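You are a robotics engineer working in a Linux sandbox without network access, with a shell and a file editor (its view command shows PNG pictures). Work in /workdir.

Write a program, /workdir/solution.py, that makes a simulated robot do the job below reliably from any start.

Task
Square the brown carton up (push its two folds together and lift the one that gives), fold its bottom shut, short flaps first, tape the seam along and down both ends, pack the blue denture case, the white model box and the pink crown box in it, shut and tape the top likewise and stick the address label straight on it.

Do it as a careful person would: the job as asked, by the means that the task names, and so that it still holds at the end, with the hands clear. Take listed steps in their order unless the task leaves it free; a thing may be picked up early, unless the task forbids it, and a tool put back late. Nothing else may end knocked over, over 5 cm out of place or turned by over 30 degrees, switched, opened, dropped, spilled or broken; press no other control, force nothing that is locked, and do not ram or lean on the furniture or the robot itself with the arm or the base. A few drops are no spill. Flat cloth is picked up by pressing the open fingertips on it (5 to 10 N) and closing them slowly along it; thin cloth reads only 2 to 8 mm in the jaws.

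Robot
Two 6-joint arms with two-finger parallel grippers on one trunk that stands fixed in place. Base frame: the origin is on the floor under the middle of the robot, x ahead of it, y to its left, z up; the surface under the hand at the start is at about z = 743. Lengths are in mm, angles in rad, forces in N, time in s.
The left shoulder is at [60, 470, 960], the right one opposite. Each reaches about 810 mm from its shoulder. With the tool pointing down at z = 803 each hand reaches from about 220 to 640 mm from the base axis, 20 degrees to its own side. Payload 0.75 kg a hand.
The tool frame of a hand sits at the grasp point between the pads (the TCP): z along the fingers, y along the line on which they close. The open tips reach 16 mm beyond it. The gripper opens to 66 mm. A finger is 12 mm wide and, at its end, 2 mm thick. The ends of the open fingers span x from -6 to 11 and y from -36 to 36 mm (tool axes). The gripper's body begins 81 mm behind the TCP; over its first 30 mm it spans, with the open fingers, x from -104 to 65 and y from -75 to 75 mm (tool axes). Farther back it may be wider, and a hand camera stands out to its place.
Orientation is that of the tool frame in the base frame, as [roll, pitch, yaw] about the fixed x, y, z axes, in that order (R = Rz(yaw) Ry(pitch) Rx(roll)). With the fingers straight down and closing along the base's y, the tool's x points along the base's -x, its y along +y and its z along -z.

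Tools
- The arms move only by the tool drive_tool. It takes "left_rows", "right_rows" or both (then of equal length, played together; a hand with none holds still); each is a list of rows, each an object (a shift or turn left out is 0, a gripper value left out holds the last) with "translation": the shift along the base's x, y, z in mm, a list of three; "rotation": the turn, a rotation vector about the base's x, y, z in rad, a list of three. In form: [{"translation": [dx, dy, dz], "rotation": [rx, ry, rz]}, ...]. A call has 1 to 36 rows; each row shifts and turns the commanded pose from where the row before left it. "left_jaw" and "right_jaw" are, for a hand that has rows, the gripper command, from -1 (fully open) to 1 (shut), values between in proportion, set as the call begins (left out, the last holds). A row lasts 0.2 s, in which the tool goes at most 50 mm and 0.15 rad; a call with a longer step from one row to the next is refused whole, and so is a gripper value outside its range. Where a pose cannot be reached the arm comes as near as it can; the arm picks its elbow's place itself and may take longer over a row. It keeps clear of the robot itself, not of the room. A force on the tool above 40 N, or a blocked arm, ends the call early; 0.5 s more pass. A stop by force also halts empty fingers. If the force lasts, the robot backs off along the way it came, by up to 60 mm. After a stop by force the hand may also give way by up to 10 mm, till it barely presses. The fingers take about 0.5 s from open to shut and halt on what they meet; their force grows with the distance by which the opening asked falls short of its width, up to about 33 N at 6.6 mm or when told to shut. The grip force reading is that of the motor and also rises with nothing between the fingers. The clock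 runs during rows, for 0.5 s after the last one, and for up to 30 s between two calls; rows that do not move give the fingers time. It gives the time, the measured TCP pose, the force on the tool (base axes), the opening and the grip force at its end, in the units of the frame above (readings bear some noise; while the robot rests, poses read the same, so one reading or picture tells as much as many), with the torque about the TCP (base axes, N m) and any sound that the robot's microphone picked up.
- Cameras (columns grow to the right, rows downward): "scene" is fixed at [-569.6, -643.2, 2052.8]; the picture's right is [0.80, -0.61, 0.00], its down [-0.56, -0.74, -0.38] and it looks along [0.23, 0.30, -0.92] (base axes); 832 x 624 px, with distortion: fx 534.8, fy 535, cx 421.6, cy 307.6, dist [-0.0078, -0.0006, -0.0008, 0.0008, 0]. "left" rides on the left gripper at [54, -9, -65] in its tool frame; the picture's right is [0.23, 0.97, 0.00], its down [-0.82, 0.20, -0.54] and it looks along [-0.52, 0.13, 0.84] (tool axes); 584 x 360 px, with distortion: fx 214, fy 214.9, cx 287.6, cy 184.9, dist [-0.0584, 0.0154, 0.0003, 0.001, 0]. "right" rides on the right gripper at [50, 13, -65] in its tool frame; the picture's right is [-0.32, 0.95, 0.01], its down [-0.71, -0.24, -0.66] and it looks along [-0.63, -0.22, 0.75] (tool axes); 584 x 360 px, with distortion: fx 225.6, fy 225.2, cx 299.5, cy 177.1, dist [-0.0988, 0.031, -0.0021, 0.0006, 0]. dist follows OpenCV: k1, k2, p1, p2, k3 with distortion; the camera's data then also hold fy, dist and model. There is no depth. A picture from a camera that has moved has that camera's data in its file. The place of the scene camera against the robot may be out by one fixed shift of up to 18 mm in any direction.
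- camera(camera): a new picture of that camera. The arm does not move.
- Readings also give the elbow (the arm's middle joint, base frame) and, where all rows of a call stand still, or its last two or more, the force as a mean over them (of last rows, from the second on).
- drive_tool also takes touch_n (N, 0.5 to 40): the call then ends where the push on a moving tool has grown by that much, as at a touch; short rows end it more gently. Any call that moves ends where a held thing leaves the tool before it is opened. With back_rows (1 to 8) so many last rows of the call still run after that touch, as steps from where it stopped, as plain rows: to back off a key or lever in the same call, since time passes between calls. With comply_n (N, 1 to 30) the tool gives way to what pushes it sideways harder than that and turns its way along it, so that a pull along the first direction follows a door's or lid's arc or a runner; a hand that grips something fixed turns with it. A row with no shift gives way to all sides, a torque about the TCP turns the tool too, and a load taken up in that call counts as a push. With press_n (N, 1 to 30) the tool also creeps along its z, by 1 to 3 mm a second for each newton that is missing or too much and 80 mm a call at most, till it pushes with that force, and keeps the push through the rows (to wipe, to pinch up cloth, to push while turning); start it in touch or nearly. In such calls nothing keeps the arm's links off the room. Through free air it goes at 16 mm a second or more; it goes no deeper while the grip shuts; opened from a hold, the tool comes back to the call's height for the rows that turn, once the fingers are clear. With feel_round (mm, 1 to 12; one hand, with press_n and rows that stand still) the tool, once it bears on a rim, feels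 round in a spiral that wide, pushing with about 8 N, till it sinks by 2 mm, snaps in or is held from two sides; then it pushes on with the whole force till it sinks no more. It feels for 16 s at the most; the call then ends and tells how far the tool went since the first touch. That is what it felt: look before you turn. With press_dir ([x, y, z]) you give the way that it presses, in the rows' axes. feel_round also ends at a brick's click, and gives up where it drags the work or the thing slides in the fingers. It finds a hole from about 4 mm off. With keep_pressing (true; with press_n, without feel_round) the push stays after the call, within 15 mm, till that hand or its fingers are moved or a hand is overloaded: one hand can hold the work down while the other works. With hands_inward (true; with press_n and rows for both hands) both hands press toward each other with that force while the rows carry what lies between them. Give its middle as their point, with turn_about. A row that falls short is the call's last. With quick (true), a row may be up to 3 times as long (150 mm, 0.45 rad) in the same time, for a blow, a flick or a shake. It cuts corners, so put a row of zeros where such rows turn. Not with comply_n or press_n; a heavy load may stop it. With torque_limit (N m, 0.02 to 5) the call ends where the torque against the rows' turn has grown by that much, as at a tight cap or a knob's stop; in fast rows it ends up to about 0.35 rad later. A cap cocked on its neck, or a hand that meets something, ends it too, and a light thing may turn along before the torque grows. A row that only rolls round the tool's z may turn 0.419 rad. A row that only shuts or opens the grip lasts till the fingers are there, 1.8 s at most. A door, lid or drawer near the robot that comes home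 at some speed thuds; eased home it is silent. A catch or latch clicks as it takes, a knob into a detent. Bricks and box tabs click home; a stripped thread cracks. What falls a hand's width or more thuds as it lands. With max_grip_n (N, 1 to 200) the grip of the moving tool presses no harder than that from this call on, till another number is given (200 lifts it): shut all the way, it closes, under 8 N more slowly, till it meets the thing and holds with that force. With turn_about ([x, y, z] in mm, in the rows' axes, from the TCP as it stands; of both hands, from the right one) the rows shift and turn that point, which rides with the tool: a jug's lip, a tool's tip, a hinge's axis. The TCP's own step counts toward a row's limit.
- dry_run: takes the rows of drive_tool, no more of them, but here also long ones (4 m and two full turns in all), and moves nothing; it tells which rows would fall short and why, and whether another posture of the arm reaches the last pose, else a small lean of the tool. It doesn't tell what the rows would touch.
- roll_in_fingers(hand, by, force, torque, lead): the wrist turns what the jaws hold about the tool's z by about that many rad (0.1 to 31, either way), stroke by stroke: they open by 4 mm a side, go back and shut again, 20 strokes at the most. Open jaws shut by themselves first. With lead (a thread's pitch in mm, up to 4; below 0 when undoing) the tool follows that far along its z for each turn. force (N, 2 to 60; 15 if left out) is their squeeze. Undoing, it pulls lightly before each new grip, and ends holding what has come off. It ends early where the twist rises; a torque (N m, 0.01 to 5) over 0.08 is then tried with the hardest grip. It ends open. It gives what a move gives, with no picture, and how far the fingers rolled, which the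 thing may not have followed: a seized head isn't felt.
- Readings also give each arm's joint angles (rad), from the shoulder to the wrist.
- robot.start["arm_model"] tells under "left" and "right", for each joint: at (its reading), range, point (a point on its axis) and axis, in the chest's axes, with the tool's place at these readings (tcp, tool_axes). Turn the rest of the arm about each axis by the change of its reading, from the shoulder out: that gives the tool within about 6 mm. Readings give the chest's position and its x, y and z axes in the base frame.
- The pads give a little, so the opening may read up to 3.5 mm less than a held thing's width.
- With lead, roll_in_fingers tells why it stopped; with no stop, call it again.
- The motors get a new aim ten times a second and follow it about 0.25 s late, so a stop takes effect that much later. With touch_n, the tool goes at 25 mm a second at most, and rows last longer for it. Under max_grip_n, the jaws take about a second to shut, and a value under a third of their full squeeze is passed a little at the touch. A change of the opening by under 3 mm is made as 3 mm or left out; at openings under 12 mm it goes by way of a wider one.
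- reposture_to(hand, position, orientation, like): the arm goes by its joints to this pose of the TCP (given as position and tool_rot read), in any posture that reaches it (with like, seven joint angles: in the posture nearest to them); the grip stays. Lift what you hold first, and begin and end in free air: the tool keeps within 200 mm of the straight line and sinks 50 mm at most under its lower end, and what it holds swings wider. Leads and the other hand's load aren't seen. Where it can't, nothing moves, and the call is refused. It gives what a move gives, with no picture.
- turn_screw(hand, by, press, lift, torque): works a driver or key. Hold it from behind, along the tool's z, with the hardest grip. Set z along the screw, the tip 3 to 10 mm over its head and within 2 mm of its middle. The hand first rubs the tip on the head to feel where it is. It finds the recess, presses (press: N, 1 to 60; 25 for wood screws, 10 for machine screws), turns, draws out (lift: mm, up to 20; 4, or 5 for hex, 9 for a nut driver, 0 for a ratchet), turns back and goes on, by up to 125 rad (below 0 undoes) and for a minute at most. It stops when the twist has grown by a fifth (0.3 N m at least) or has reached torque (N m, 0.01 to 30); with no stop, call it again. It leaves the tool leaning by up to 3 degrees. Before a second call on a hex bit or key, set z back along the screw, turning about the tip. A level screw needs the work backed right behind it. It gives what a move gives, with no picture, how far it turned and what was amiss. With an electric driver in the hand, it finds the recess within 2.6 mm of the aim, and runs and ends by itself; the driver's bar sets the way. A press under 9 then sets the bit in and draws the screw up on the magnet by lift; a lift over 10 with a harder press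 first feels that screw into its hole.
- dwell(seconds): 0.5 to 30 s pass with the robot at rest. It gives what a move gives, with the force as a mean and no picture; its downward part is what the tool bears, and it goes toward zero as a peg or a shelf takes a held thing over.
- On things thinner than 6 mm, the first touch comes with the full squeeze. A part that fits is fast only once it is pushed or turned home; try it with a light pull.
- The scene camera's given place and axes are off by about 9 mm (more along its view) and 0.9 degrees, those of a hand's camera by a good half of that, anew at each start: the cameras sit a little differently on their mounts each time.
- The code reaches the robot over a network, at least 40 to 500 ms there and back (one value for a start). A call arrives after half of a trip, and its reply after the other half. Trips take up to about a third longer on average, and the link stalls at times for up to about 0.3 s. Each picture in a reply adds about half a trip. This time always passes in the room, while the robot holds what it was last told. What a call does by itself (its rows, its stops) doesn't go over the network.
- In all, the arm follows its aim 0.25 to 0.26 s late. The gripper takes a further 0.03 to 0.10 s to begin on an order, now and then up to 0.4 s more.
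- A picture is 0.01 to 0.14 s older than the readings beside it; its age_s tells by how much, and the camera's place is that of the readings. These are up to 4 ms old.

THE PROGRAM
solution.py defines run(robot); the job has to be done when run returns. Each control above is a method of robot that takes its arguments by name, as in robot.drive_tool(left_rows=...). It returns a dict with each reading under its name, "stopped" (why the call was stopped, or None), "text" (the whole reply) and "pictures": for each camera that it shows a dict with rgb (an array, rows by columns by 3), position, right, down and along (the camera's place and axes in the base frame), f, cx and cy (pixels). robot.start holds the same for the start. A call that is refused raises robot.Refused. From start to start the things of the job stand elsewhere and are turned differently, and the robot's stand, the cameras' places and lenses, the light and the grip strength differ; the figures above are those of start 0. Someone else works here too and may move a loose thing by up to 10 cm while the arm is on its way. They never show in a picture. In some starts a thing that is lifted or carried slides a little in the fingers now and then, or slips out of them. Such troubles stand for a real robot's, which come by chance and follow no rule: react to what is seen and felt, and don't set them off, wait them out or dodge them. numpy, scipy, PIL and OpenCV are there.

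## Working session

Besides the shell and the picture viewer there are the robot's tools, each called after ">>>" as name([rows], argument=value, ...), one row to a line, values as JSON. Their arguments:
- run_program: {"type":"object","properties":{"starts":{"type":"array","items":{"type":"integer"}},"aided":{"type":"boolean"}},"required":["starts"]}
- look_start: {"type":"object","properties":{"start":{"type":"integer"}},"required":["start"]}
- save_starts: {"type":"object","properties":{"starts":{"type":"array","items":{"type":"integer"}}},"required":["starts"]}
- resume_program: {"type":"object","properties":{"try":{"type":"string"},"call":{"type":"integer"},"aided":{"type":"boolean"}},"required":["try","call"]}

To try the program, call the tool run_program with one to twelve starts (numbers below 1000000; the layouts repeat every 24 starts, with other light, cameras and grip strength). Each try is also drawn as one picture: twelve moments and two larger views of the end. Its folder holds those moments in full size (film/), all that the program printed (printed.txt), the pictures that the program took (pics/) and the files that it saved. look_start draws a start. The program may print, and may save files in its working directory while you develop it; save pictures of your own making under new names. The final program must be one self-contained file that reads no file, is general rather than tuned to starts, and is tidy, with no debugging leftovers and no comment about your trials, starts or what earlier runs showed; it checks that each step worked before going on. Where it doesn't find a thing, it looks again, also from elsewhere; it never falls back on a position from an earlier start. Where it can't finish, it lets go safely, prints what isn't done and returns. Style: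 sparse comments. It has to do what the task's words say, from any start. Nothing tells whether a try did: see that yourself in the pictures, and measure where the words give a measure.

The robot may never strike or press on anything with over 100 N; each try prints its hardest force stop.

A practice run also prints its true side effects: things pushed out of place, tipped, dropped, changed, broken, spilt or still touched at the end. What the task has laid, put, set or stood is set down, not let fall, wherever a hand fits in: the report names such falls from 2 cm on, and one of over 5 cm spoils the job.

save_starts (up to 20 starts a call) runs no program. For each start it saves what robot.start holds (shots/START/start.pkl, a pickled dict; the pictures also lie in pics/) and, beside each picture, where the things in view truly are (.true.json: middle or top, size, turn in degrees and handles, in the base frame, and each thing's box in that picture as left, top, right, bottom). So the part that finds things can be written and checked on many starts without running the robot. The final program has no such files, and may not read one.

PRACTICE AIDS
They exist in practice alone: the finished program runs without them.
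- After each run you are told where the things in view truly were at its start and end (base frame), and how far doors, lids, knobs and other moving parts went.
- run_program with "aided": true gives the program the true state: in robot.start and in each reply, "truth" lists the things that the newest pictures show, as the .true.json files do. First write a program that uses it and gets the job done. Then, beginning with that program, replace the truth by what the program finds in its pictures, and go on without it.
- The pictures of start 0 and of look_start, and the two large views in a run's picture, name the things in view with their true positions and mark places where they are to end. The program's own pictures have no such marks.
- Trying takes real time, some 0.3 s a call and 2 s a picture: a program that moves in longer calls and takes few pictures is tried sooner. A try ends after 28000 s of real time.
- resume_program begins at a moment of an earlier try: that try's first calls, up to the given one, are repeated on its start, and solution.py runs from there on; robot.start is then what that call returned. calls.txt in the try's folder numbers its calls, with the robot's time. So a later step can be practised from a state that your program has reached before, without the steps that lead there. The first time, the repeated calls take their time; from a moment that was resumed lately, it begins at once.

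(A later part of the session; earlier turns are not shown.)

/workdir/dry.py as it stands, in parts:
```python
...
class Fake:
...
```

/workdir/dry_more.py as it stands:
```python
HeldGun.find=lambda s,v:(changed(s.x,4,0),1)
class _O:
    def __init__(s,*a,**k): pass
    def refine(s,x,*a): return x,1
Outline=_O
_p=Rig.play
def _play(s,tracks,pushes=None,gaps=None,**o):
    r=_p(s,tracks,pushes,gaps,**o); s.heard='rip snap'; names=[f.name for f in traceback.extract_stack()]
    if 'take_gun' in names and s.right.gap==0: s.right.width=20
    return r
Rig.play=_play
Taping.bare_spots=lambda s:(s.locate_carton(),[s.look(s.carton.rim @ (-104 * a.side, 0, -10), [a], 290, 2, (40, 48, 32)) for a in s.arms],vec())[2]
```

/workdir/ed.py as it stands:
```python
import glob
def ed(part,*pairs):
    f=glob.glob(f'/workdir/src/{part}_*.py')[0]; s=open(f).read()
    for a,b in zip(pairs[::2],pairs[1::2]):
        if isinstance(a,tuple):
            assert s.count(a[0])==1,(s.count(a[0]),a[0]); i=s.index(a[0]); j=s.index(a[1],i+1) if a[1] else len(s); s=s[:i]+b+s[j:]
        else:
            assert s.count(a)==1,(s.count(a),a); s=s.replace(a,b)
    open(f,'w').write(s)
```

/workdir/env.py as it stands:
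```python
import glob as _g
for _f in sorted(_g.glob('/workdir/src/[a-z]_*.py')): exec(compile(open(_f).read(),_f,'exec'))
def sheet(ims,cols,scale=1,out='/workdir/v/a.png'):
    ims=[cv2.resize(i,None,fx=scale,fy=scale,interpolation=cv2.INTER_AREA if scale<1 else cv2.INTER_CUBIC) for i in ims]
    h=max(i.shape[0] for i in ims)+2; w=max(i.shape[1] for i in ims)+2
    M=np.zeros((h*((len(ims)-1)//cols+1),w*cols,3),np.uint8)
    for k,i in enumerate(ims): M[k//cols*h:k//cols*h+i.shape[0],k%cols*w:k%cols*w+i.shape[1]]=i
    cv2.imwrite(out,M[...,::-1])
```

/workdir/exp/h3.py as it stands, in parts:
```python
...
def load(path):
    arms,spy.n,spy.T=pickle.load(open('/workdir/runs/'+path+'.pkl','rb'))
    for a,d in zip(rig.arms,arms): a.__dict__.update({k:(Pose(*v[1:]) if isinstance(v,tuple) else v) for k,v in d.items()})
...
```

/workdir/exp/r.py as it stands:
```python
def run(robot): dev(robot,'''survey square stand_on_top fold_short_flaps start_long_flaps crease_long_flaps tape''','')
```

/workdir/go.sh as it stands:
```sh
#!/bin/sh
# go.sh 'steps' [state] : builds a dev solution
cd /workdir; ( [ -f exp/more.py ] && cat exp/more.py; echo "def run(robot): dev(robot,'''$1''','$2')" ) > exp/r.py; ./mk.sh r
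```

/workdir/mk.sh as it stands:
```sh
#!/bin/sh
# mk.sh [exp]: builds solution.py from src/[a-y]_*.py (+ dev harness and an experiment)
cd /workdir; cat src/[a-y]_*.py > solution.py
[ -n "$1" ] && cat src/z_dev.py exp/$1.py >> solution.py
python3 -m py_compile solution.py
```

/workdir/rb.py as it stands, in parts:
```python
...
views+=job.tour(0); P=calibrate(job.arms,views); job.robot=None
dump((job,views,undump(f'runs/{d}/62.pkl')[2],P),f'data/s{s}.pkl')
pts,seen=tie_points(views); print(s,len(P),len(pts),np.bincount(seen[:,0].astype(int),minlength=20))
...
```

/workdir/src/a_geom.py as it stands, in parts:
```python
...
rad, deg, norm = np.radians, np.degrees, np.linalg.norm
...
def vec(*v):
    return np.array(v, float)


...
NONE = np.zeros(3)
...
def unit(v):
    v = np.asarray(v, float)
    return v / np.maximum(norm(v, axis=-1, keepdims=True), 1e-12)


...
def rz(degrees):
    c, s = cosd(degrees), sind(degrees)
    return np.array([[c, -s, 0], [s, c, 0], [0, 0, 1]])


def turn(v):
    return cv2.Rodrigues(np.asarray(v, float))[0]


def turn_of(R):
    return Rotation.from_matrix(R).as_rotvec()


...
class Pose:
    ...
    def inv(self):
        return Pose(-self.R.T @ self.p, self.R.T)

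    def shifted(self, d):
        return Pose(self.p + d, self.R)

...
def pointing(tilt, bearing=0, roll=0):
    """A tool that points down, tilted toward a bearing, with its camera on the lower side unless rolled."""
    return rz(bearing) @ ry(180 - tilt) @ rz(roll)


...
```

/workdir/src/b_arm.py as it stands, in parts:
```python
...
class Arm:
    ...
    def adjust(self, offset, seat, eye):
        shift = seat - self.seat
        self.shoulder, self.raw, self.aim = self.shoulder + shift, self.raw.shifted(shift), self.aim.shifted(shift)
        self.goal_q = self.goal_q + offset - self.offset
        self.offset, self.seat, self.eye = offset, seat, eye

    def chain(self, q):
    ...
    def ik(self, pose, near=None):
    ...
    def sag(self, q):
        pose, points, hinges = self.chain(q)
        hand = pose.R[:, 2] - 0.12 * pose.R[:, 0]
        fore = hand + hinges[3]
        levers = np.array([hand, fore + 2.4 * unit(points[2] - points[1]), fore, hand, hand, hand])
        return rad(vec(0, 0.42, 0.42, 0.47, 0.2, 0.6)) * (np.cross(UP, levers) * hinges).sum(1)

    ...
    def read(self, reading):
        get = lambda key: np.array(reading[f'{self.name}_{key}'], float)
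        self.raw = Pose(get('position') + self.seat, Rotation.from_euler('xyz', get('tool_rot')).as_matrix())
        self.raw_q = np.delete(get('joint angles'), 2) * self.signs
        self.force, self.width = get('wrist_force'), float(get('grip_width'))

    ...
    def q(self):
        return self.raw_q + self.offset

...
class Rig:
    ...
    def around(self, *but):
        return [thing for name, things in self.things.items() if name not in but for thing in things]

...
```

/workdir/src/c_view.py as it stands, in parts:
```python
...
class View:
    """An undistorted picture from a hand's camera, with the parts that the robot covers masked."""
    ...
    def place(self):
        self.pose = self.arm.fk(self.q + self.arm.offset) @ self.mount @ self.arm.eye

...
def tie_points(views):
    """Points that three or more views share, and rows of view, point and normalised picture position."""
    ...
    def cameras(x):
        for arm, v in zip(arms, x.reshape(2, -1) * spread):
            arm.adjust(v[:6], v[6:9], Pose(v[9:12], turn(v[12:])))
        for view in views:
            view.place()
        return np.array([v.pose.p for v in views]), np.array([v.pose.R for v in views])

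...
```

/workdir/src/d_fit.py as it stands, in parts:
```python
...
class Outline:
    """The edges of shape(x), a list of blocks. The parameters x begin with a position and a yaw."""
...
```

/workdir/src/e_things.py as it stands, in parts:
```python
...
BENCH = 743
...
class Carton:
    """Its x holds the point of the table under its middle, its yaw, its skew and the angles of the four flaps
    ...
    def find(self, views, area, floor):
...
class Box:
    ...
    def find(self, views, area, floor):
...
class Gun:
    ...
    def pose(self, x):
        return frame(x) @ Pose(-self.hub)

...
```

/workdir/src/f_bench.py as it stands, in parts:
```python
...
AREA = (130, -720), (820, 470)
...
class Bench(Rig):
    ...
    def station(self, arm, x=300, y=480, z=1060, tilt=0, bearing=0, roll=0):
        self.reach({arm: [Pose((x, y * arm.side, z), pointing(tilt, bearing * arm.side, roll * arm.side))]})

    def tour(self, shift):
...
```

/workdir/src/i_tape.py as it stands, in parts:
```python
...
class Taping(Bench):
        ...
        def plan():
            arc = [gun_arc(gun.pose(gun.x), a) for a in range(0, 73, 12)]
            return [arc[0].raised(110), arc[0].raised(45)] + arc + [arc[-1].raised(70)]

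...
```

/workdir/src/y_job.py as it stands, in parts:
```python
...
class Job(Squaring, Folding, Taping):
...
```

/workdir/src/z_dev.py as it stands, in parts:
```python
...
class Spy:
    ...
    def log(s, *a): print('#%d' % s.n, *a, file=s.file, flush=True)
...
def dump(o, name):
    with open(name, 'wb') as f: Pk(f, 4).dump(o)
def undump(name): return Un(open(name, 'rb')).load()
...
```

View /workdir/v/a.png

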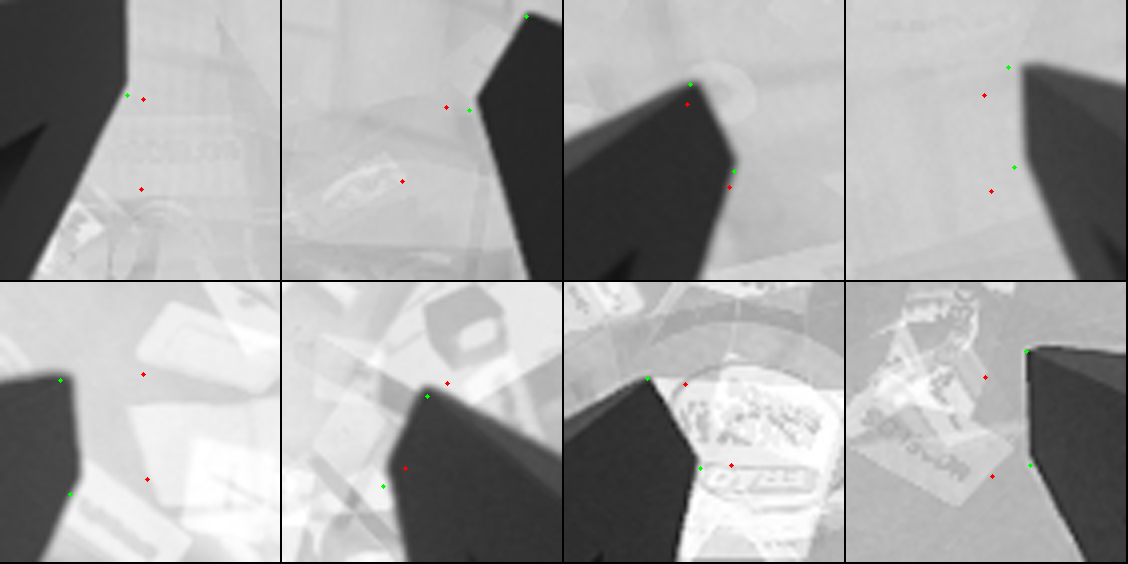

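```bash
cd /workdir && export OMP_NUM_THREADS=1 && cp src/c_view.py /tmp/c_old.py && python3 - <<'E'
from ed import ed
ed('c',('def tie_points(views):','    links, uv, rays = np.vstack'),'''def tie_points(views, gate):
    """Points that three or more views share, and rows of view, point and normalised picture position."""
    uv, marks = zip(*(view.features for view in views))
    rays = [unit(np.column_stack([u, np.ones(len(u))])) @ view.pose.R.T for u, view in zip(uv, views)]
    first, links = np.cumsum([0] + [len(u) for u in uv]), [np.zeros((0, 2), int)]
    for i, j in itertools.combinations([i for i in range(len(views)) if len(uv[i]) > 15], 2):
        normals = unit(np.cross(rays[i], views[i].pose.p - views[j].pose.p))
        alike = marks[i] @ marks[j].T * (abs(normals @ rays[j].T) < gate)
        mate = alike.argmax(1)
        second, best = np.sqrt(np.maximum(2 - 2 * np.partition(alike, -2)[:, -2:], 0)).T
        own = np.flatnonzero((best < 0.78 * second) & (best < 0.5) & (alike.argmax(0)[mate] == np.arange(len(mate))))
        if gate > 0.02:
            agree = cv2.findEssentialMat(uv[i][own], uv[j][mate[own]], np.eye(3), cv2.RANSAC, 0.999, 1 / 220)[1] if len(own) > 13 else None
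            own = own[agree.ravel() > 0] if np.count_nonzero(agree) > 12 else own[:0]
        links.append(np.column_stack([own + first[i], mate[own] + first[j]]))
''',
"np.cos(0.14)","np.cos(gate)",
'''    @cached_property
    def lines(self):''','''    @cached_property
    def features(self):
        sift = cv2.SIFT_create(900, contrastThreshold=0.012, enable_precise_upscale=True)
        keys, marks = sift.detectAndCompute(cv2.cvtColor(self.rgb, cv2.COLOR_RGB2GRAY), cv2.erode(self.clear, np.ones((9, 9))))
        marks = np.zeros((0, 128)) if marks is None else np.sqrt(marks / marks.sum(1, keepdims=True))
        return (np.reshape([k.pt for k in keys], (-1, 2)) - self.centre) / self.focus, marks

    @cached_property
    def lines(self):''',
('def calibrate(arms, views):','    if len(points) < 40'),'''def calibrate(arms, views, gate):
    """Finds the joint offsets and the seats of arms and cameras by bundle adjustment. Returns the points that fit well."""
    points, seen = tie_points(views, gate)
''',
"rad([0.7, 0.4, 0.4, 1.8, 1.3, 2.4]), [3] * 6, rad([0.3] * 3)","rad([1, 0.4, 0.4, 3, 1.5, 2.4]), [3] * 5, [6], rad([0.3] * 3)",
"x = np.zeros(2 * len(spread))","x = np.ravel([np.concatenate([arm.offset, arm.seat, arm.eye.p, turn_of(arm.eye.R)]) / spread for arm in arms])",
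"12 * 0.65 ** k","60 * gate * 0.65 ** k",
"    cameras(x)\n    return points[","    cameras(x)\n    calibrate.last = seen, miss, np.sqrt(np.diag(np.linalg.inv(H))) * np.tile(spread, 2), points\n    return points[")
ed('z',"('tone', 'lines')","('tone', 'lines', 'features')")
E
cat > t5.py <<'E'
exec(open('t1.py').read())
for s in eval(sys.argv[1]):
    rig,views,T,P=undump(f'data/s{s}.pkl')
    for a in rig.arms: a.adjust(np.zeros(6),NONE,Pose())
    for v in views: v.place()
    for gate in eval(sys.argv[2]):
        t=time.process_time(); P=calibrate(rig.arms,views,gate); seen,miss,sd,_=calibrate.last; t=time.process_time()-t
        c=Carton(); x,sc=c.find(views,AREA,BENCH)
        print(s,gate,len(P),'res %.2f'%np.median(norm(miss,axis=1)),'min',np.sort(np.bincount(seen[:,0].astype(int),norm(miss,axis=1)<1,20))[:3].astype(int),x[:4],'%.2f'%sc,*[deg(a.offset) for a in rig.arms],'%.1fs'%t)
E
python3 t5.py '(4,6,11,3)' '(.2,.05,.01,.006)'
```

```text
4 0.2 131 res 0.24 min [7 8 9] [ 495.4 -118.7  742.5  -86.1] 0.54 [ 0.9 -0.4 -0.2 -2.5  1.2  2.1] [ 1.  -0.3  0.1 -2.1 -0.4 -0.2] 5.1s
4 0.05 169 res 0.25 min [12 16 19] [ 495.3 -118.9  742.8  -86.2] 0.53 [ 0.9 -0.3 -0.2 -2.5  1.3  2.2] [ 0.9 -0.3  0.1 -2.1 -0.4 -0.2] 2.8s
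4 0.01 176 res 0.25 min [ 9  9 18] [ 495.6 -118.9  742.3  -86.2] 0.53 [ 0.9 -0.3 -0.2 -2.5  1.3  2.1] [ 0.9 -0.2  0.  -2.1 -0.4 -0.2] 1.1s
4 0.006 189 res 0.23 min [ 9 10 15] [ 495.6 -118.9  742.3  -86.2] 0.53 [ 0.9 -0.3 -0.2 -2.5  1.3  2.1] [ 0.9 -0.3  0.1 -2.1 -0.4 -0.2] 1.0s
6 0.2 127 res 0.28 min [1 2 4] [ 305.8 -310.9  734.9 -106.6] 0.54 [ 2.6  0.2 -0.4 -7.7 -1.4 -0.2] [-0.5 -0.2 -0.3 -0.8 -0.8  2.4] 4.4s
6 0.05 146 res 0.29 min [1 3 9] [ 304.5 -310.6  735.6 -106.6] 0.53 [ 2.6  0.2 -0.4 -7.7 -1.4 -0.3] [-0.4 -0.4 -0.1 -0.8 -0.8  2.5] 2.3s
6 0.01 151 res 0.28 min [ 8 12 14] [ 300.7 -309.8  737.3 -106.7] 0.49 [ 2.6  0.2 -0.4 -7.7 -1.4 -0.3] [-0.4 -0.5 -0.  -0.8 -0.8  2.5] 1.0s
6 0.006 165 res 0.26 min [ 5 14 15] [ 304.3 -310.5  735.8 -106.6] 0.53 [ 2.6  0.2 -0.4 -7.7 -1.4 -0.3] [-0.4 -0.4 -0.1 -0.8 -0.8  2.5] 1.0s
11 0.2 245 res 0.24 min [2 8 9] [ 415.4 -220.7  747.9  -36.2] 0.60 [ 0.9 -0.3 -0.5 -2.9  1.4 -4.3] [ 0.2 -0.4 -0.2 -0.5  0.9  1.1] 5.9s
11 0.05 255 res 0.26 min [ 1  8 14] [ 415.4 -220.7  747.9  -36.2] 0.60 [ 0.9 -0.4 -0.5 -2.8  1.4 -4.3] [ 0.2 -0.4 -0.2 -0.5  0.9  1.1] 3.4s
11 0.01 262 res 0.27 min [ 0 10 17] [ 415.6 -220.6  748.   -36.2] 0.60 [ 0.9 -0.4 -0.5 -2.8  1.4 -4.3] [ 0.2 -0.4 -0.2 -0.5  0.9  1.1] 1.2s
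11 0.006 265 res 0.25 min [ 3 13 15] [ 415.2 -220.6  748.1  -36.2] 0.59 [ 0.9 -0.4 -0.5 -2.8  1.4 -4.3] [ 0.2 -0.5 -0.1 -0.5  0.9  1.1] 1.2s
3 0.2 319 res 0.26 min [14 17 34] [ 406.4 -102.1  741.6  -72. ] 0.57 [-0.4 -0.1 -0.1 -0.4 -1.4 -0.9] [ 0.1 -0.2 -0.1 -1.9  1.3  3.4] 8.5s
3 0.05 360 res 0.26 min [18 18 42] [ 406.6 -101.7  741.9  -72. ] 0.55 [-0.3 -0.1 -0.  -0.4 -1.4 -0.9] [ 0.1 -0.1 -0.1 -1.9  1.3  3.3] 4.0s
3 0.01 320 res 0.26 min [20 27 38] [ 406.3 -102.2  741.7  -72. ] 0.57 [-0.4 -0.1 -0.1 -0.4 -1.3 -0.8] [ 0.1 -0.2 -0.1 -1.9  1.3  3.3] 1.4s
3 0.006 358 res 0.24 min [20 31 39] [ 406.5 -102.4  741.6  -72.1] 0.57 [-0.4 -0.1 -0.1 -0.4 -1.4 -0.8] [ 0.1 -0.2 -0.1 -1.9  1.3  3.4] 1.4s
```

```bash
cd /workdir && export OMP_NUM_THREADS=1 && cat > t6.py <<'E'
exec(open('t1.py').read())
for s,fs in((6,(71,76,81)),(4,(70,75)),(11,(69,)),(8,(70,))):
    rig,views,T,P=undump(f'data/s{s}.pkl'); V=[]
    for f in fs:
        job,v,_=undump(f'runs/072_start{s}/v{f}.pkl'); V+=v
    c=job.carton
    for name,vs in(('survey',views),('look',V)):
        for side in(1,-1):
            w=[v for v in vs if v.arm.side==side]
            x,sh=Outline(c.blocks,c.x,w,step=8).refine(c.x,(9,9,9,3),(5,4,3,2,1.5,1,1,.8)); print(s,name,side,x[:4],'%.2f'%sh,[round(Outline(c.blocks,x,[v]).refine(x,(.01,),(1,))[1],2).item() for v in w])
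E
python3 t6.py
```

```text
6 survey 1 [ 303.4 -310.7  736.1 -107.3] 0.49 [0.48, 0.0, 0.0, 0.47, 0.6, 0.74, 0.39, 0.42, 0.55, 0.0]
6 survey -1 [ 302.2 -311.5  737.8 -106.9] 0.60 [0.0, 0.58, 0.47, 0.63, 0.85, 0.0, 0.62, 0.6, 0.75, 0.72]
6 look 1 [ 300.1 -315.7  735.2 -106.7] 0.42 [0.43, 0.38, 0.47]
6 look -1 [ 303.4 -308.8  742.8 -107. ] 0.57 [0.66, 0.62, 0.5]
4 survey 1 [ 495.4 -119.3  743.9  -86.4] 0.54 [0.47, 0.36, 0.0, 0.49, 0.68, 0.65, 0.51, 0.41, 0.59, 0.63]
4 survey -1 [ 495.3 -119.8  744.4  -86.1] 0.52 [0.54, 0.47, 0.47, 0.55, 0.44, 0.59, 0.48, 0.66, 0.41, 0.61]
4 look 1 [ 493.6 -120.7  743.3  -86.5] 0.53 [0.51, 0.59]
4 look -1 [ 497.2 -117.9  744.5  -86. ] 0.50 [0.5, 0.49]
11 survey 1 [ 415.1 -220.7  748.   -36.2] 0.66 [0.42, 0.0, 0.0, 0.42, 0.63, 0.79, 0.74, 0.7, 0.67, 0.82]
11 survey -1 [ 415.4 -221.   747.7  -36.3] 0.49 [0.51, 0.53, 0.5, 0.43, 0.33, 0.63, 0.55, 0.51, 0.41, 0.54]
11 look 1 [ 416.8 -223.8  744.3  -36.2] 0.60 [0.62]
11 look -1 [ 416.7 -220.5  747.4  -36.4] 0.58 [0.58]
8 survey 1 [388.3 -90.6 736.3 -99.1] 0.53 [0.54, 0.52, 0.0, 0.52, 0.42, 0.47, 0.61, 0.49, 0.51, 0.82]
8 survey -1 [389.1 -91.9 734.8 -98.9] 0.55 [0.67, 0.49, 0.52, 0.62, 0.52, 0.61, 0.58, 0.42, 0.53, 0.57]
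8 look 1 [389.5 -92.7 737.9 -99. ] 0.56 [0.56]
8 look -1 [388.1 -91.  733.6 -98.7] 0.57 [0.55]
```

```bash
cd /workdir && export OMP_NUM_THREADS=1 && cat > t7.py <<'E'
exec(open('t1.py').read())
import glob
def ba(views,points,seen,cams,n,x=None,its=8):
    camera, point = seen[:, :2].T.astype(int); points=points.copy(); x=np.zeros(n) if x is None else x
    def blocks(values, columns, count):
        shape = (values.shape[1] * len(values), values.shape[2] * count)
        return sparse.bsr_matrix((values, columns, np.arange(len(values) + 1)), shape=shape).tocsr()
    for k in range(its):
        C,R=cams(x)
        if k%4==0: D = np.array([np.hstack([c - C, turn_of(r @ R.transpose(0, 2, 1))]).ravel() for c, r in (cams(x+d) for d in np.eye(n)*1e-3)]).T * 1e3
        sight = points[point] - C[camera]; local = np.einsum('nij,ni->nj', R[camera], sight); uv = local[:, :2] / local[:, 2:]
        miss = (uv - seen[:, 2:]) * 220; weight = 1 / np.hypot(max(0.5, 3 * 0.6 ** k), norm(miss, axis=1))
        P = np.concatenate([np.tile(np.eye(2), (len(uv), 1, 1)), -uv[:, :, None]], 2)
        P = P * (220 * weight / local[:, 2])[:, None, None] @ R[camera].transpose(0, 2, 1)
        Jc = blocks(np.concatenate([-P, np.cross(P, sight[:, None])], 2), camera, len(views)); Jp = blocks(P, point, len(points))
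        V = np.tile(np.eye(3) * 1e-4, (len(points), 1, 1)); np.add.at(V, point, P.transpose(0, 2, 1) @ P)
        V, W, r = blocks(np.linalg.inv(V), np.arange(len(points)), len(points)), Jc.T @ Jp, (miss * weight[:, None]).ravel()
        H = D.T @ (Jc.T @ Jc - W @ V @ W.T).toarray() @ D + np.eye(len(x))
        step = -np.linalg.solve(H, D.T @ (Jc.T @ r - W @ (V @ (Jp.T @ r))) + x); x = x+step
        points -= (V @ (Jp.T @ r + W.T @ (D @ step))).reshape(-1, 3)
    return x,np.log(1+(miss**2).sum(1)/.25).sum()+x@x,miss,points
def allviews(s,run):
    rig,views,T,P=undump(f'data/s{s}.pkl')
    for f in sorted(glob.glob(f'runs/{run}_start{s}/v*.pkl'),key=lambda f:int(f.split('/v')[-1][:-4])):
        job,V,_=undump(f)
        if any(len(a.load) for a in job.arms) and len(views)>44: continue
        for v in V: v.way=v.arm.way; v.cmd=v.arm.ik(v.arm.aim,v.q)-v.q; v.arm=rig.arms[v.arm.side<0]; v.place(); views.append(v)
    return rig,views
S={'off':rad([1,.4,.4,3,1.5,2.4]),'seat':[3]*3,'eye':[3,3,6,*rad([.3]*3)],'flex':[.5]*6,'lash':rad([.2]*6),'gear':[.01]*6,'tilt':rad([.3]*2),'len':[2,2,2],'ecc':rad([.3]*12)}
def model(rig,views,keys,pv=None):
    sp=np.concatenate([S[k] for k in keys]); idx=np.cumsum([0]+[len(S[k]) for k in keys]); n=2*len(sp); m=0 if pv is None else np.count_nonzero(pv)
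    def split(x): return [{k:u[i:j] for k,i,j in zip(keys,idx,idx[1:])} for u in x[:n].reshape(2,-1)*sp]
    for a in rig.arms: a.adjust(np.zeros(6),NONE,Pose())
    for v in views: v.sag=v.arm.sag(v.q)
    def cams(x):
        ps=split(x); out=[]
        for i,v in enumerate(views):
            p=ps[v.arm.side<0]; a=v.arm; q=v.q+p['off']+p.get('flex',0)*v.sag+p.get('lash',0)*np.tanh(v.sag*3000)+p.get('gear',0)*v.q
            if 'ecc' in p: q=q+p['ecc'][:6]*np.sin(v.q)+p['ecc'][6:]*np.cos(v.q)
            if m: q[pv>0]+=x[n+m*i:n+m*i+m]*pv[pv>0]
            T,pts,h=a.chain(q)
            if 'len' in p: T=T.shifted(p['len']@np.array([unit(pts[2]-pts[1]),h[3],h[5]]))
            if 'tilt' in p: T=Pose(a.shoulder,turn([*p['tilt'],0]))@T.shifted(-a.shoulder)
            out.append(T.shifted(p['seat'])@v.mount@Pose(p['eye'][:3],turn(p['eye'][3:])))
        return np.array([o.p for o in out]),np.array([o.R for o in out])
    return cams,n+m*len(views),split
if __name__=='__main__':
  np.set_printoptions(precision=2)
  for s in eval(sys.argv[1]):
    rig,views=allviews(s,'072'); pts,seen=tie_points(views,.03); print(s,len(views),len(pts),len(seen))
    base=['off','seat','eye']; cams,n,split=model(rig,views,base); x0,c0,miss,pts=ba(views,pts,seen,cams,n,its=16)
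    dump((rig,views,pts,seen,x0),f'/tmp/ba{s}.pkl')
    for e in('flex','lash','gear','tilt','len','ecc'):
        cams,n,split=model(rig,views,base+[e]); x,c,_,_=ba(views,pts,seen,cams,n,np.hstack([x0.reshape(2,-1),np.zeros((2,len(S[e])))]).ravel())
        print('  ',e,'%.0f'%(c-c0),*[deg(p[e]) if e in('lash','tilt','ecc') else p[e]*(100 if e=='gear' else 1) for p in split(x)][:2*(e!='ecc')])
E
python3 t7.py '(4,6)' > /tmp/o1 & python3 t7.py '(8,11)' > /tmp/o2; wait; cat /tmp/o1 /tmp/o2
```

```text
4 45 1098 5715
   flex -31 [ 0.   -0.02 -0.17 -0.05 -0.14 -0.21] [ 0.   -0.09  0.39  0.24  0.63 -0.39]
   lash -23 [ 0.   -0.06 -0.04  0.02 -0.02 -0.1 ] [ 0.   -0.05  0.03 -0.03 -0.01 -0.11]
   gear -45 [-0.14 -0.    0.02  0.03 -0.08 -0.14] [0.26 0.16 0.32 0.02 0.14 0.06]
   tilt 2 [-0.04 -0.01] [0.03 0.01]
   len -31 [-1.15  0.55 -0.8 ] [ 0.91  2.07 -0.48]
   ecc -106
6 26 457 1753
   flex -57 [ 0.    0.04  0.14 -0.48 -0.59 -0.03] [ 0.   -0.25 -0.07  0.6   0.09 -0.12]
   lash -61 [ 0.    0.03  0.   -0.04 -0.3  -0.07] [ 0.   -0.33  0.12  0.01 -0.06 -0.11]
   gear -137 [-0.96 -0.78 -0.46  0.02 -0.37 -0.12] [ 0.08  0.44  0.58  0.09  0.06 -0.03]
   tilt -21 [-0.38 -0.25] [-0.2   0.25]
   len -70 [-2.61 -2.56  0.29] [2.12 2.96 1.19]
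   ecc -182
8 51 1157 6829
   flex -61 [ 0.    0.08  0.16 -0.37 -0.61 -0.35] [ 0.    0.07 -0.4  -0.03  0.09  0.22]
   lash -45 [ 0.   -0.01 -0.   -0.08 -0.01 -0.04] [ 0.   -0.04 -0.    0.04  0.03 -0.01]
   gear -34 [-0.14 -0.03 -0.13  0.02 -0.01 -0.04] [-0.17  0.21  0.    0.    0.03 -0.11]
   tilt -63 [ 0.04 -0.25] [0.17 0.25]
   len -10 [ 1.13 -0.43 -0.02] [ 0.11 -0.49  1.9 ]
   ecc -87
11 38 1086 5957
   flex -37 [ 0.    0.07 -0.76 -0.11 -0.05 -0.12] [ 0.    0.01  0.07 -0.29  0.44 -0.4 ]
   lash -26 [ 0.   -0.09 -0.06  0.02 -0.05 -0.1 ] [ 0.   -0.11 -0.03 -0.05 -0.02 -0.06]
   gear -42 [-0.    0.15  0.04  0.08  0.02 -0.09] [ 0.17  0.45  0.33  0.03 -0.07  0.01]
   tilt -11 [-0.15  0.02] [ 0.05 -0.03]
   len -25 [-0.13 -1.02 -0.59] [0.7  1.37 0.36]
   ecc -63
```

```bash
cd /workdir && export OMP_NUM_THREADS=1 && cat > t8.py <<'E'
__name__='x'; exec(open('t7.py').read())
np.set_printoptions(precision=2)
for s in eval(sys.argv[1]):
    rig,views,pts,seen,x0=undump(f'/tmp/ba{s}.pkl'); base=['off','seat','eye']; cams,n,split=model(rig,views,base)
    x0,c0,miss,pts=ba(views,pts,seen,cams,n,x0); job=undump(f'runs/072_start{s}/62.pkl')[0]
    for p,a in zip(split(x0),job.arms): print(s,'d off',deg(p['off']-a.offset),'seat',p['seat']-a.seat,'eye',p['eye'][:3]-a.eye.p)
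    cam=seen[:,0].astype(int); print(' c0 %.0f'%c0,'med res',' '.join('%.1f'%np.median(norm(miss[cam==i],axis=1)) for i in range(len(views))))
    print('  n',np.bincount(cam))
    if s==6:
        for v in views: print(v.arm.name[0],deg(v.q).round().astype(int),end='')
E
python3 t8.py '(4,6)' > /tmp/o1 2>&1 & python3 t8.py '(8,11)' > /tmp/o2 2>&1; wait; cat /tmp/o1 /tmp/o2
```

```text
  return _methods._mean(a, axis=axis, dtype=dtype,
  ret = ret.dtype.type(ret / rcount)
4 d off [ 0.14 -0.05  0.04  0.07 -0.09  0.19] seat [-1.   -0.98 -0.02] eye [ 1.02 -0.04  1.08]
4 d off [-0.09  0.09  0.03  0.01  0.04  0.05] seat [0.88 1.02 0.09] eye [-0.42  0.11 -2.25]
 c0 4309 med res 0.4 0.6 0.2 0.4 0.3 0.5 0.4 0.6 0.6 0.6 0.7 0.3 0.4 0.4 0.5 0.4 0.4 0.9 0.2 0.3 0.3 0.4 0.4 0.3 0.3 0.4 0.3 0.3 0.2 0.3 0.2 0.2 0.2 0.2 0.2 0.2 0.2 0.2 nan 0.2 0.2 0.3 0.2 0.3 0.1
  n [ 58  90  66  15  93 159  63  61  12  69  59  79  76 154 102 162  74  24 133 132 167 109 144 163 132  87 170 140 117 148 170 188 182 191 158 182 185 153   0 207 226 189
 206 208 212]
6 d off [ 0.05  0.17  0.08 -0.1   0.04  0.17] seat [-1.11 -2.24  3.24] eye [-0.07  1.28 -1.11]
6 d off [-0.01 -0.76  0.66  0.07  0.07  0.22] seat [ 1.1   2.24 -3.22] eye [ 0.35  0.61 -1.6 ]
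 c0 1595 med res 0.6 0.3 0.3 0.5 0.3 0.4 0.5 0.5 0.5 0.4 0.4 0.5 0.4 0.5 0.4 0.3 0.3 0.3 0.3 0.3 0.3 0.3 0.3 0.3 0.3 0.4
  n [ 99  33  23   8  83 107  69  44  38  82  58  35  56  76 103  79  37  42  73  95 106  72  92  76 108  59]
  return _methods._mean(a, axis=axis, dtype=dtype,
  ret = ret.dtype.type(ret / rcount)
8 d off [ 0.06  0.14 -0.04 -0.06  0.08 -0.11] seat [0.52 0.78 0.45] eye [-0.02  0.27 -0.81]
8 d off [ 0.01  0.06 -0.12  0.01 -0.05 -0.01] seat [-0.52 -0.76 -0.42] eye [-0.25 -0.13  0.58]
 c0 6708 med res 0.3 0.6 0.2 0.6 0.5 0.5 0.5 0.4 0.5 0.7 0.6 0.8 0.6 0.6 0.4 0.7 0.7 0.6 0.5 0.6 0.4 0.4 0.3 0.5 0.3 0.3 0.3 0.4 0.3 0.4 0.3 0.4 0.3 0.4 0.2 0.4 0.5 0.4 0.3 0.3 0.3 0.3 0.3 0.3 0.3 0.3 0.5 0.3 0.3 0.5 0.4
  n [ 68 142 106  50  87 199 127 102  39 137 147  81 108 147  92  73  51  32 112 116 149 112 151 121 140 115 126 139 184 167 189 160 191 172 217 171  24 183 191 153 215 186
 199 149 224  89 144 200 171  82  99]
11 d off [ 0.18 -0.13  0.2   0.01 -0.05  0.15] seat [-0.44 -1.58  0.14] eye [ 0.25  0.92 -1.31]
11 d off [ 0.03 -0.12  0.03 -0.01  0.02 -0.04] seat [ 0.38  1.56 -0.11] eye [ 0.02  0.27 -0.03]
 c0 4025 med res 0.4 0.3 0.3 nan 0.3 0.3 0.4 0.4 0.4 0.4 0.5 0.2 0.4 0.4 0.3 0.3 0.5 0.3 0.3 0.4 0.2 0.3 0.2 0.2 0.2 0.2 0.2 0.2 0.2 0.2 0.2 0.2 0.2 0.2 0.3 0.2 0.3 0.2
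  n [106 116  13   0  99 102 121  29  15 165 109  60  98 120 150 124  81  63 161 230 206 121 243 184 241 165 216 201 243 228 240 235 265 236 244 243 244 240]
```

```bash
cd /workdir && export OMP_NUM_THREADS=1 && cat > t8.py <<'E'
__name__='x'; exec(open('t7.py').read())
for s in eval(sys.argv[1]):
    rig,views,pts,seen,x0=undump(f'/tmp/ba{s}.pkl'); base=['off','seat','eye']
    T=undump(f'data/s{s}.pkl')[2]; t=[t for n,t in T.items() if 'carton' in n and 'now' not in t and t.get('size',[0])[0]<250 and 'inside' not in n and 'leaflet' not in n][0]
    truth=vec(*t['centre'])+rz(t['yaw'])@vec(70,0,-2)
    for sd in(10,3,.01):
        S['seat']=[sd]*3; cams,n,split=model(rig,views,base); x=x0.reshape(2,-1).copy(); x[:,6:9]*=min(3/sd,1)
        x,c0,miss,p2=ba(views,pts,seen,cams,n,x.ravel(),12)
        for v,C,R in zip(views,*cams(x)): v.pose=Pose(C,R)
        c=Carton(); y,sc=c.find(views[:22],AREA,BENCH)
        print(s,sd,'%.0f'%c0,split(x)[0]['seat'],y[:3]-truth,'%.2f'%sc,*[deg(p['off'][:3]) for p in split(x)])
E
python3 t8.py '(4,6)' > /tmp/o1 2>&1 & python3 t8.py '(8,11)' > /tmp/o2 2>&1; wait; cat /tmp/o1 /tmp/o2
```

```text
4 10 4299 [3.7 1.7 0.6] [-2.4 -2.7  2.4] 0.54 [ 0.6 -0.3 -0.2] [ 0.4 -0.3  0.2]
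4 3 4300 [0.9 0.5 0.3] [-1.5 -1.   2. ] 0.53 [ 1.  -0.3 -0.2] [ 0.8 -0.3  0.2]
4 0.01 4303 [0. 0. 0.] [-1.2 -0.1  2.1] 0.54 [ 1.1 -0.3 -0.2] [ 0.9 -0.3  0.2]
6 10 1574 [5.2 0.8 8.1] [-0.7 -7.6 -1.6] 0.48 [ 1.9  0.3 -0.3] [-1.  -1.2  0.6]
6 3 1588 [1.  0.6 7.4] [ 2.6 -6.1 -1.5] 0.48 [ 2.4  0.2 -0.3] [-0.5 -1.2  0.6]
6 0.01 1710 [0. 0. 0.] [ 2.7 -5.   1.4] 0.48 [ 2.7 -0.7  0.1] [-0.2 -0.7  0.5]
8 10 6691 [-2.   1.7 -0.6] [-4.5  2.8 -0.2] 0.53 [-0.  -0.1  0.1] [-0.4 -0.2  0. ]
8 3 6693 [-0.4  2.1 -0.7] [-4.8  1.9 -0.1] 0.54 [-0.2 -0.1  0.1] [-0.6 -0.2  0. ]
8 0.01 6775 [-0.  0. -0.] [-4.4  1.9  0.8] 0.55 [-0.2 -0.   0.1] [-0.7 -0.2  0.1]
11 10 4016 [2.8 0.4 0.8] [-3.  -1.5  3.6] 0.57 [ 0.7 -0.4 -0.4] [-0.1 -0.5 -0.1]
11 3 4017 [ 0.6 -0.2  0.7] [-2.2 -0.8  3.6] 0.59 [ 1.  -0.5 -0.4] [ 0.1 -0.5 -0.1]
11 0.01 4019 [ 0. -0.  0.] [-2.  -0.3  3.8] 0.60 [ 1.1 -0.5 -0.3] [ 0.3 -0.5 -0.2]
```

```bash
cd /workdir && export OMP_NUM_THREADS=1 && python3 - <<'E'
exec(open('t1.py').read())
class F: start=pickle.load(open(f'shots/0/start.pkl','rb'))
job=Job(F); a=job.left
S=((330, 400, 1040, 0, 0, 0),(280,390,1000,30,-35,0),(400,330,950,60,-30,0),(300, 260, 1000, 10, 0, -50), (290, 130, 1060, 5, -10, 0),(230,-30,1000,35,-35,0),
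          (330, 20, 1020, 20, -50, -25),(430,-110,960,48,-45,0),(470,-60,1130,45,-50,-20),(420, 130, 1050, 15, -85, 0),(600,200,1120,35,-55,20),(450,330,1190,25,-35,0), (440, 300, 1060, 25, -85, 30),
          (400, 180, 1040, 50, -90, 170),(480,-40,1000,75,-35,170), (350, 20, 1060, 45, -25, 150), (340, 260, 1050, 45, -10, 160),(480,280,1180,70,-40,180))
for x,y,z,t,b,r in S:
    m,tr=a.plan([Pose((x,y,z),pointing(t,b,r))],job.around()); a.goal_q=tr[0]; print((x,y,z,t,b,r),round(m),deg(tr[0]).round())
E
grep -E '^#(8[2-9]|9[0-9]|14[0-9]|15[0-7]) ' runs/072_start11/log.txt | cut -c1-170
```

```text
(330, 400, 1040, 0, 0, 0) 24 [-15. -15. 110.   0.  85. -15.]
(280, 390, 1000, 30, -35, 0) 24 [ -9. -42. 141. -16.  54.  32.]
(400, 330, 950, 60, -30, 0) 23 [-16. -13. 149.  40. -19. -31.]
(300, 260, 1000, 10, 0, -50) 24 [-46. -11. 114.   8.  70. -98.]
(290, 130, 1060, 5, -10, 0) 24 [-58.   8.  81.   4.  88. -48.]
(230, -30, 1000, 35, -35, 0) 24 [-80.  18.  85.  30.  55. -57.]
(330, 20, 1020, 20, -50, -25) 24 [-60.  20.  73.   4.  68. -36.]
(430, -110, 960, 48, -45, 0) 22 [-61.  43.  56.  20.  36. -27.]
(470, -60, 1130, 45, -50, -20) -103 [-53.  50.   8.   2.  77. -23.]
(420, 130, 1050, 15, -85, 0) 24 [-39.  20.  66. -11.  84.  46.]
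(600, 200, 1120, 35, -55, 20) 6 [-20.  39.  26. -19.  85.  51.]
(450, 330, 1190, 25, -35, 0) 24 [-16.  -1.  69.  -8.  88.  18.]
(440, 300, 1060, 25, -85, 30) 24 [-13.   4.  88. -24.  80. 105.]
(400, 180, 1040, 50, -90, 170) 24 [ -22.    4.  103.  -53.   63. -101.]
(480, -40, 1000, 75, -35, 170) 15 [ -57.   32.   84.  -65.  -23. -132.]
(350, 20, 1060, 45, -25, 150) 24 [ -67.   13.   84. -143.  -53.  -87.]
(340, 260, 1050, 45, -10, 160) 24 [ -53.  -22.  126. -140.  -48.  -83.]
(480, 280, 1180, 70, -40, 180) 24 [ -14.  -14.  107.  -54.   30. -120.]
#82 unfold:1223 L tip -181,2,74 lag 0,-2,-2 push 0,0,0 F 1,0,3 w30
#83 unfold:1223 R tip 181,-3,73 lag -0,3,3 push 0,0,0 F -3,-6,1 w30
#84 unfold:1224 L tip -182,2,20 lag 1,-2,-3 push 0,0,0 F 1,0,2 w30 R tip 181,-6,20 lag 0,6,2 push 0,0,0 F 2,1,3 w30
#85 unfold:1225 L tip -182,-0,16 lag 0,0,1 push 0,0,0 F -8,2,2 w30 R tip 181,-1,21 lag -0,1,1 push 0,0,0 F -3,-6,2 w30
#86 unfold:1225 L tip -180,-2,18 lag -2,2,-1 push 0,0,0 F -3,1,-1 w30 R tip 181,1,22 lag 0,-1,-0 push 0,0,0 F -3,-5,2 w30
#87 unfold:1225 L tip -182,1,15 lag 1,-1,2 push 0,0,0 F 8,-1,-2 w30
#88    left hand out of reach, approached as far as the arm can: row 2 (row 2: the arm would meet the robot's body; short by 5.0 mm and 0.0 rad)
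#88 unfold:1226 L tip -184,1,10 lag 3,-1,-9 push 0,0,-4 F -1,0,2 w30 R tip 181,0,13 lag 0,-0,-12 push 0,0,-4 F -1,-3,1 w30
#89 unfold:1230 L tip -176,-1,17 lag -5,1,-6 push 0,0,0 F -7,1,2 w30 R tip 181,1,20 lag 0,-1,-3 push 0,0,0 F 3,6,-5 w30
#90 unfold:1231 R tip 181,1,19 lag 0,-1,-2 push 0,0,0 F 0,1,3 w30
#91 unfold:1231 R tip 182,1,17 lag -1,-1,-0 push 0,0,0 F -2,-5,1 w30
#92 unfold:1231 R tip 181,-0,16 lag 0,0,1 push 0,0,0 F 5,5,-3 w30
#93 unfold:1232 L tip -169,-2,18 lag -4,2,-8 push 0,0,0 F -9,1,2 w30 R tip 172,2,16 lag 1,-2,1 push 0,0,0 F 4,6,-4 w30
#94 unfold:1233 L tip -150,13,33 lag -22,-13,-22 push 17,0,-2 F -1,-1,-3 w30 R tip 123,3,14 lag 49,-4,3 push -15,-0,0 F 0,4,1 w30
#95 unfold:1238 R tip 124,4,34 lag 49,-5,3 push -15,-0,0 F -0,-0,-4 w30
#96 unfold:1239 L tip -157,12,26 lag -17,-12,-16 push 13,0,0 F 11,-2,-4 w30 R tip 121,4,65 lag 41,-4,4 push -13,-0,-2 F 3,6,-3 w30
#97 unfold:1239 L tip -145,8,28 lag -14,-8,-17 push 9,-0,0 F -9,3,2 w30 R tip 131,6,91 lag 30,-6,3 push -9,0,-2 F -0,0,-4 w30
#97 > unfold failed 36 -48.5 None
#98 unfold:1243 L tip -155,1,18 lag -4,-1,-8 push 0,0,0 F 1,1,2 w30 R tip 187,3,20 lag 2,-3,-3 push 0,0,0 F -4,-5,2 w30
#99 unfold:1244 L tip -168,1,14 lag -3,-1,-4 push 0,0,0 F 10,-1,-5 w40 R tip 197,4,19 lag 3,-4,-2 push 0,0,0 F -4,-5,2 w40
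#140 unfold:1223 L tip -175,1,80 lag -5,-1,-9 push 0,0,0 F 1,2,4 w30
#141 unfold:1223 R tip 175,-2,79 lag 6,2,-3 push 0,0,0 F -2,-5,3 w30
#142 unfold:1224 L tip -175,1,26 lag -6,-1,-9 push 0,0,0 F -0,1,2 w30 R tip 175,-3,24 lag 6,3,-1 push 0,0,0 F -0,1,3 w30
#143 unfold:1225 L tip -181,1,18 lag -0,-1,-1 push 0,0,0 F 0,-0,2 w30 R tip 182,0,21 lag -0,-0,1 push 0,0,0 F -2,-4,3 w30
#144 unfold:1225 L tip -181,-1,17 lag 0,1,0 push 0,0,0 F -6,2,3 w30
#145 unfold:1225 R tip 181,-0,23 lag 1,0,-0 push 0,0,0 F -1,-1,-4 w30
#146    left hand out of reach, approached as far as the arm can: row 2 (row 2: the arm would meet the robot's body; short by 7.0 mm and 0.017 rad)
#146 unfold:1226 L tip -180,-1,14 lag -1,1,-13 push 0,0,-4 F -2,1,2 w30 R tip 181,0,14 lag -0,-0,-13 push 0,0,-4 F 1,0,2 w30
#147 unfold:1230 L tip -178,-2,20 lag -3,2,-5 push 0,0,0 F 7,-1,-3 w30 R tip 180,-0,19 lag 1,0,-2 push 0,0,0 F 1,5,-5 w30
#148 unfold:1231 R tip 180,-1,17 lag 1,1,0 push 0,0,0 F -0,-0,2 w30
#149 unfold:1231 R tip 182,1,17 lag -0,-1,0 push 0,0,0 F -3,-5,2 w30
#150 unfold:1231 R tip 181,-1,16 lag 0,1,1 push 0,0,0 F -2,-4,2 w30
#151 unfold:1232 L tip -167,-3,24 lag -6,3,-10 push 0,0,0 F -8,1,2 w30 R tip 176,-1,17 lag -3,1,0 push 0,0,0 F 2,6,-3 w30
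#152 unfold:1233 L tip -151,3,36 lag -21,-3,-21 push 17,0,-2 F 4,0,-4 w30 R tip 140,-5,16 lag 33,5,1 push -15,0,0 F 1,2,1 w30
#153 unfold:1238 R tip 139,-5,36 lag 33,4,0 push -15,0,0 F 0,-0,-4 w30
#154 unfold:1239 L tip -157,3,32 lag -16,-3,-17 push 13,0,0 F 10,-0,-5 w30 R tip 133,-2,68 lag 29,2,1 push -13,-0,-2 F 1,1,-5 w30
#155 unfold:1239 L tip -145,3,32 lag -14,-3,-17 push 9,-0,0 F -8,1,3 w30 R tip 141,-1,94 lag 20,1,0 push -9,0,-2 F -2,-1,-5 w30
#155 > unfold failed 36 -39.0 None
#156 unfold:1243 L tip -155,-2,22 lag -4,2,-8 push 0,0,0 F 2,1,2 w30 R tip 190,-1,18 lag -1,1,-1 push 0,0,0 F -3,-4,2 w30
#157 unfold:1244 L tip -166,-2,20 lag -5,2,-6 push 0,0,0 F 10,-1,-4 w40 R tip 201,-1,18 lag -1,1,-1 push 0,0,0 F -3,-5,2 w40
```

```bash
cd /workdir && export OMP_NUM_THREADS=1 && python3 - <<'E'
from ed import ed
ed('f',("SURVEY = (","AREA ="),'''SURVEY = ((330, 400, 1040, 0, 0, 0), (280, 390, 1000, 30, -35, 0), (400, 330, 950, 38, -30, 0), (300, 260, 1000, 10, 0, -50),
          (290, 130, 1060, 5, -10, 0), (230, -30, 1000, 35, -35, 0), (330, 20, 1020, 20, -50, -25), (430, -110, 960, 48, -45, 0),
          (430, -30, 1110, 45, -50, -20), (420, 130, 1050, 15, -85, 0), (570, 200, 1110, 35, -55, 20), (450, 330, 1190, 25, -35, 0),
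          (440, 300, 1060, 25, -85, 30), (480, 280, 1180, 60, -50, 175), (400, 180, 1040, 50, -90, 170), (480, -40, 1000, 55, -35, 170),
          (350, 20, 1060, 45, -25, 150), (340, 260, 1050, 45, -10, 160))
''',"            cloud = calibrate(self.arms, views)\n","            for gate in (0.2, 0.012):\n                cloud = calibrate(self.arms, views, gate)\n")
E
cat > exp/more.py <<'E'
def collect(s):
    views = [View(s, arm, s.robot.start['pictures'][arm.name]) for arm in s.arms] + s.tour(0)
    dump((s, views, spy.T), 'views.pkl')
def probe(s):
    import re
    a = s.left; s.station(s.right); s.station(a, 330, 100, 1000)
    for R, name in ((pointing(0, 0), 'cam to robot'), (pointing(0, -90), 'rail to robot'), (pointing(20, -60), 'fold')):
        for y in (-50, 100, 300):
            out = []
            for x in range(160, 341, 20):
                p = Pose((x, y, 960), R)
                rows = [dict(translation=(p.p - a.aim.p).tolist(), rotation=turn_of(R @ a.aim.R.T).tolist())] + [dict(translation=[0, 0, -8])] * 32
                t = s.robot.dry_run(left_rows=rows)['text']; m = re.search(r'row (\d+): ([^;]*)', t)
                out.append('%d:%s' % (x, '%d%s' % (960 - 8 * (int(m[1]) - 1), 'b' if 'body' in m[2] else '?') if m else '-'))
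            print(name, y, *out)
    print(t)
Job.collect, Job.probe = collect, probe
E
./go.sh 'collect probe' && python3 - <<'E'
import sys; sys.argv=['dry','']
exec(open('dry.py').read())
Fake.start=pickle.load(open('shots/6/start.pkl','rb')); job=Job(Fake); job.tour(0); print(Fake.calls,Fake.rows*.2)
E
```

```text
46 132.6
```

>>> run_program(starts=[6], aided=true)

```text
start 6: the program ran to its end; ended at 222 s after 210 calls; force stops 0; side effects: none; picture: runs/073_start6/film.png
truly, at the start (base frame, mm): brown carton middle [317.0, -238.0, 742.0], turned -106.0 degrees; blue denture case middle [317.0, -43.0, 761.0], turned 133.0 degrees; brown carton inside top [279.0, -227.0, 814.0], turned -106.0 degrees; white model box middle [461.0, -47.0, 762.0], turned -129.0 degrees; pink crown box middle [449.0, 49.0, 752.0], turned -76.0 degrees; address label middle [586.0, -42.0, 816.0], turned -101.0 degrees; brown carton back top flap middle [356.0, -395.0, 751.0], turned to 0.0 degrees (shut 90.0, open 0.0); brown carton front top flap middle [395.0, -261.0, 742.0], turned to 0.0 degrees (shut 90.0, open 0.0); brown carton left top flap middle [400.0, -231.0, 748.0], turned to 0.0 degrees (shut 90.0, open 0.0); red tape gun middle [430.0, -560.0, 769.0], turned -1.0 degrees; brown carton back wall middle [278.0, -372.0, 751.0], turned to 178.0 degrees (shut 90.0, open 0.0); brown carton left wall middle [325.0, -209.0, 748.0], turned to 2.0 degrees (shut 90.0, open 0.0); carton leaflet middle [754.0, -383.0, 873.0], turned -99.0 degrees; brown carton back bottom flap middle [200.0, -350.0, 751.0], turned to 0.0 degrees (shut 90.0, open 0.0); brown carton front bottom flap middle [239.0, -215.0, 742.0], turned to 0.0 degrees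 (shut 90.0, open 0.0); brown carton left bottom flap middle [251.0, -187.0, 748.0], turned to 0.0 degrees (shut 90.0, open 0.0)
truly, at the end (base frame, mm): blue denture case middle [317.0, -43.0, 761.0], turned 133.0 degrees; brown carton inside top [279.0, -227.0, 814.0], turned -106.0 degrees; white model box middle [461.0, -47.0, 762.0], turned -129.0 degrees; pink crown box middle [449.0, 49.0, 752.0], turned -76.0 degrees; address label middle [586.0, -42.0, 816.0], turned -101.0 degrees; new pink lower denture middle [488.0, 190.0, 751.0], turned -147.0 degrees; brass thumb nut middle [558.0, 272.0, 862.0], turned -119.0 degrees; brown carton back top flap middle [356.0, -395.0, 751.0], turned to 0.0 degrees (shut 90.0, open 0.0); brown carton back wall middle [278.0, -372.0, 751.0], turned to 178.0 degrees (shut 90.0, open 0.0); blue felt cone middle [242.0, -608.0, 756.0], turned 81.0 degrees; red tape gun middle [430.0, -560.0, 769.0], turned -1.0 degrees; brown carton back bottom flap middle [200.0, -350.0, 751.0], turned to 0.0 degrees (shut 90.0, open 0.0); black brush wheel middle [277.0, -658.0, 746.0], turned 104.0 degrees; blue upper cast middle [533.0, 346.0, 839.0], turned -119.0 degrees; articulator top plate middle [553.0, 334.0, 858.0], turned -119.0 degrees; pink upper denture middle [528.0, 348.0, 811.0], turned -119.0 degrees
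truly, parts that move: brown carton back top flap turns from 90 (shut) to 0 (open) degrees: 0 at the start, 0 to 0 on the way, 0 at the end; brown carton front top flap turns from 90 (shut) to 0 (open) degrees: 0 at the start, 0 to 0 on the way, 0 at the end; brown carton left top flap turns from 90 (shut) to 0 (open) degrees: 0 at the start, 0 to 0 on the way, 0 at the end; brown carton back wall turns from 90 (shut) to 0 (open) degrees: 178 at the start, 178 to 178 on the way, 178 at the end; brown carton left wall turns from 90 (shut) to 0 (open) degrees: 2 at the start, 2 to 2 on the way, 2 at the end; brown carton back bottom flap turns from 90 (shut) to 0 (open) degrees: 0 at the start, 0 to 0 on the way, 0 at the end; brown carton front bottom flap turns from 90 (shut) to 0 (open) degrees: 0 at the start, 0 to 0 on the way, 0 at the end; brown carton left bottom flap turns from 90 (shut) to 0 (open) degrees: 0 at the start, 0 to 0 on the way, 0 at the end
cam to robot -50 160:848b 180:848b 200:784b 220:760b 240:744b 260:- 280:- 300:- 320:960? 340:960?
cam to robot 100 160:848b 180:848b 200:784b 220:760b 240:752b 260:- 280:- 300:- 320:- 340:-
cam to robot 300 160:848b 180:848b 200:784b 220:760b 240:752b 260:- 280:- 300:- 320:- 340:-
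rail to robot -50 160:848b 180:848b 200:848b 220:824b 240:760b 260:- 280:- 300:- 320:960? 340:960?
rail to robot 100 160:848b 180:848b 200:848b 220:824b 240:760b 260:- 280:- 300:- 320:- 340:-
rail to robot 300 160:848b 180:848b 200:848b 220:824b 240:760b 260:- 280:- 300:- 320:- 340:-
fold -50 160:848b 180:848b 200:848b 220:832b 240:808b 260:768b 280:- 300:- 320:- 340:-
fold 100 160:848b 180:848b 200:848b 220:832b 240:808b 260:768b 280:- 300:- 320:- 340:-
fold 300 160:848b 180:848b 200:848b 220:832b 240:808b 260:768b 280:- 300:- 320:- 340:-
every row is in reach
```

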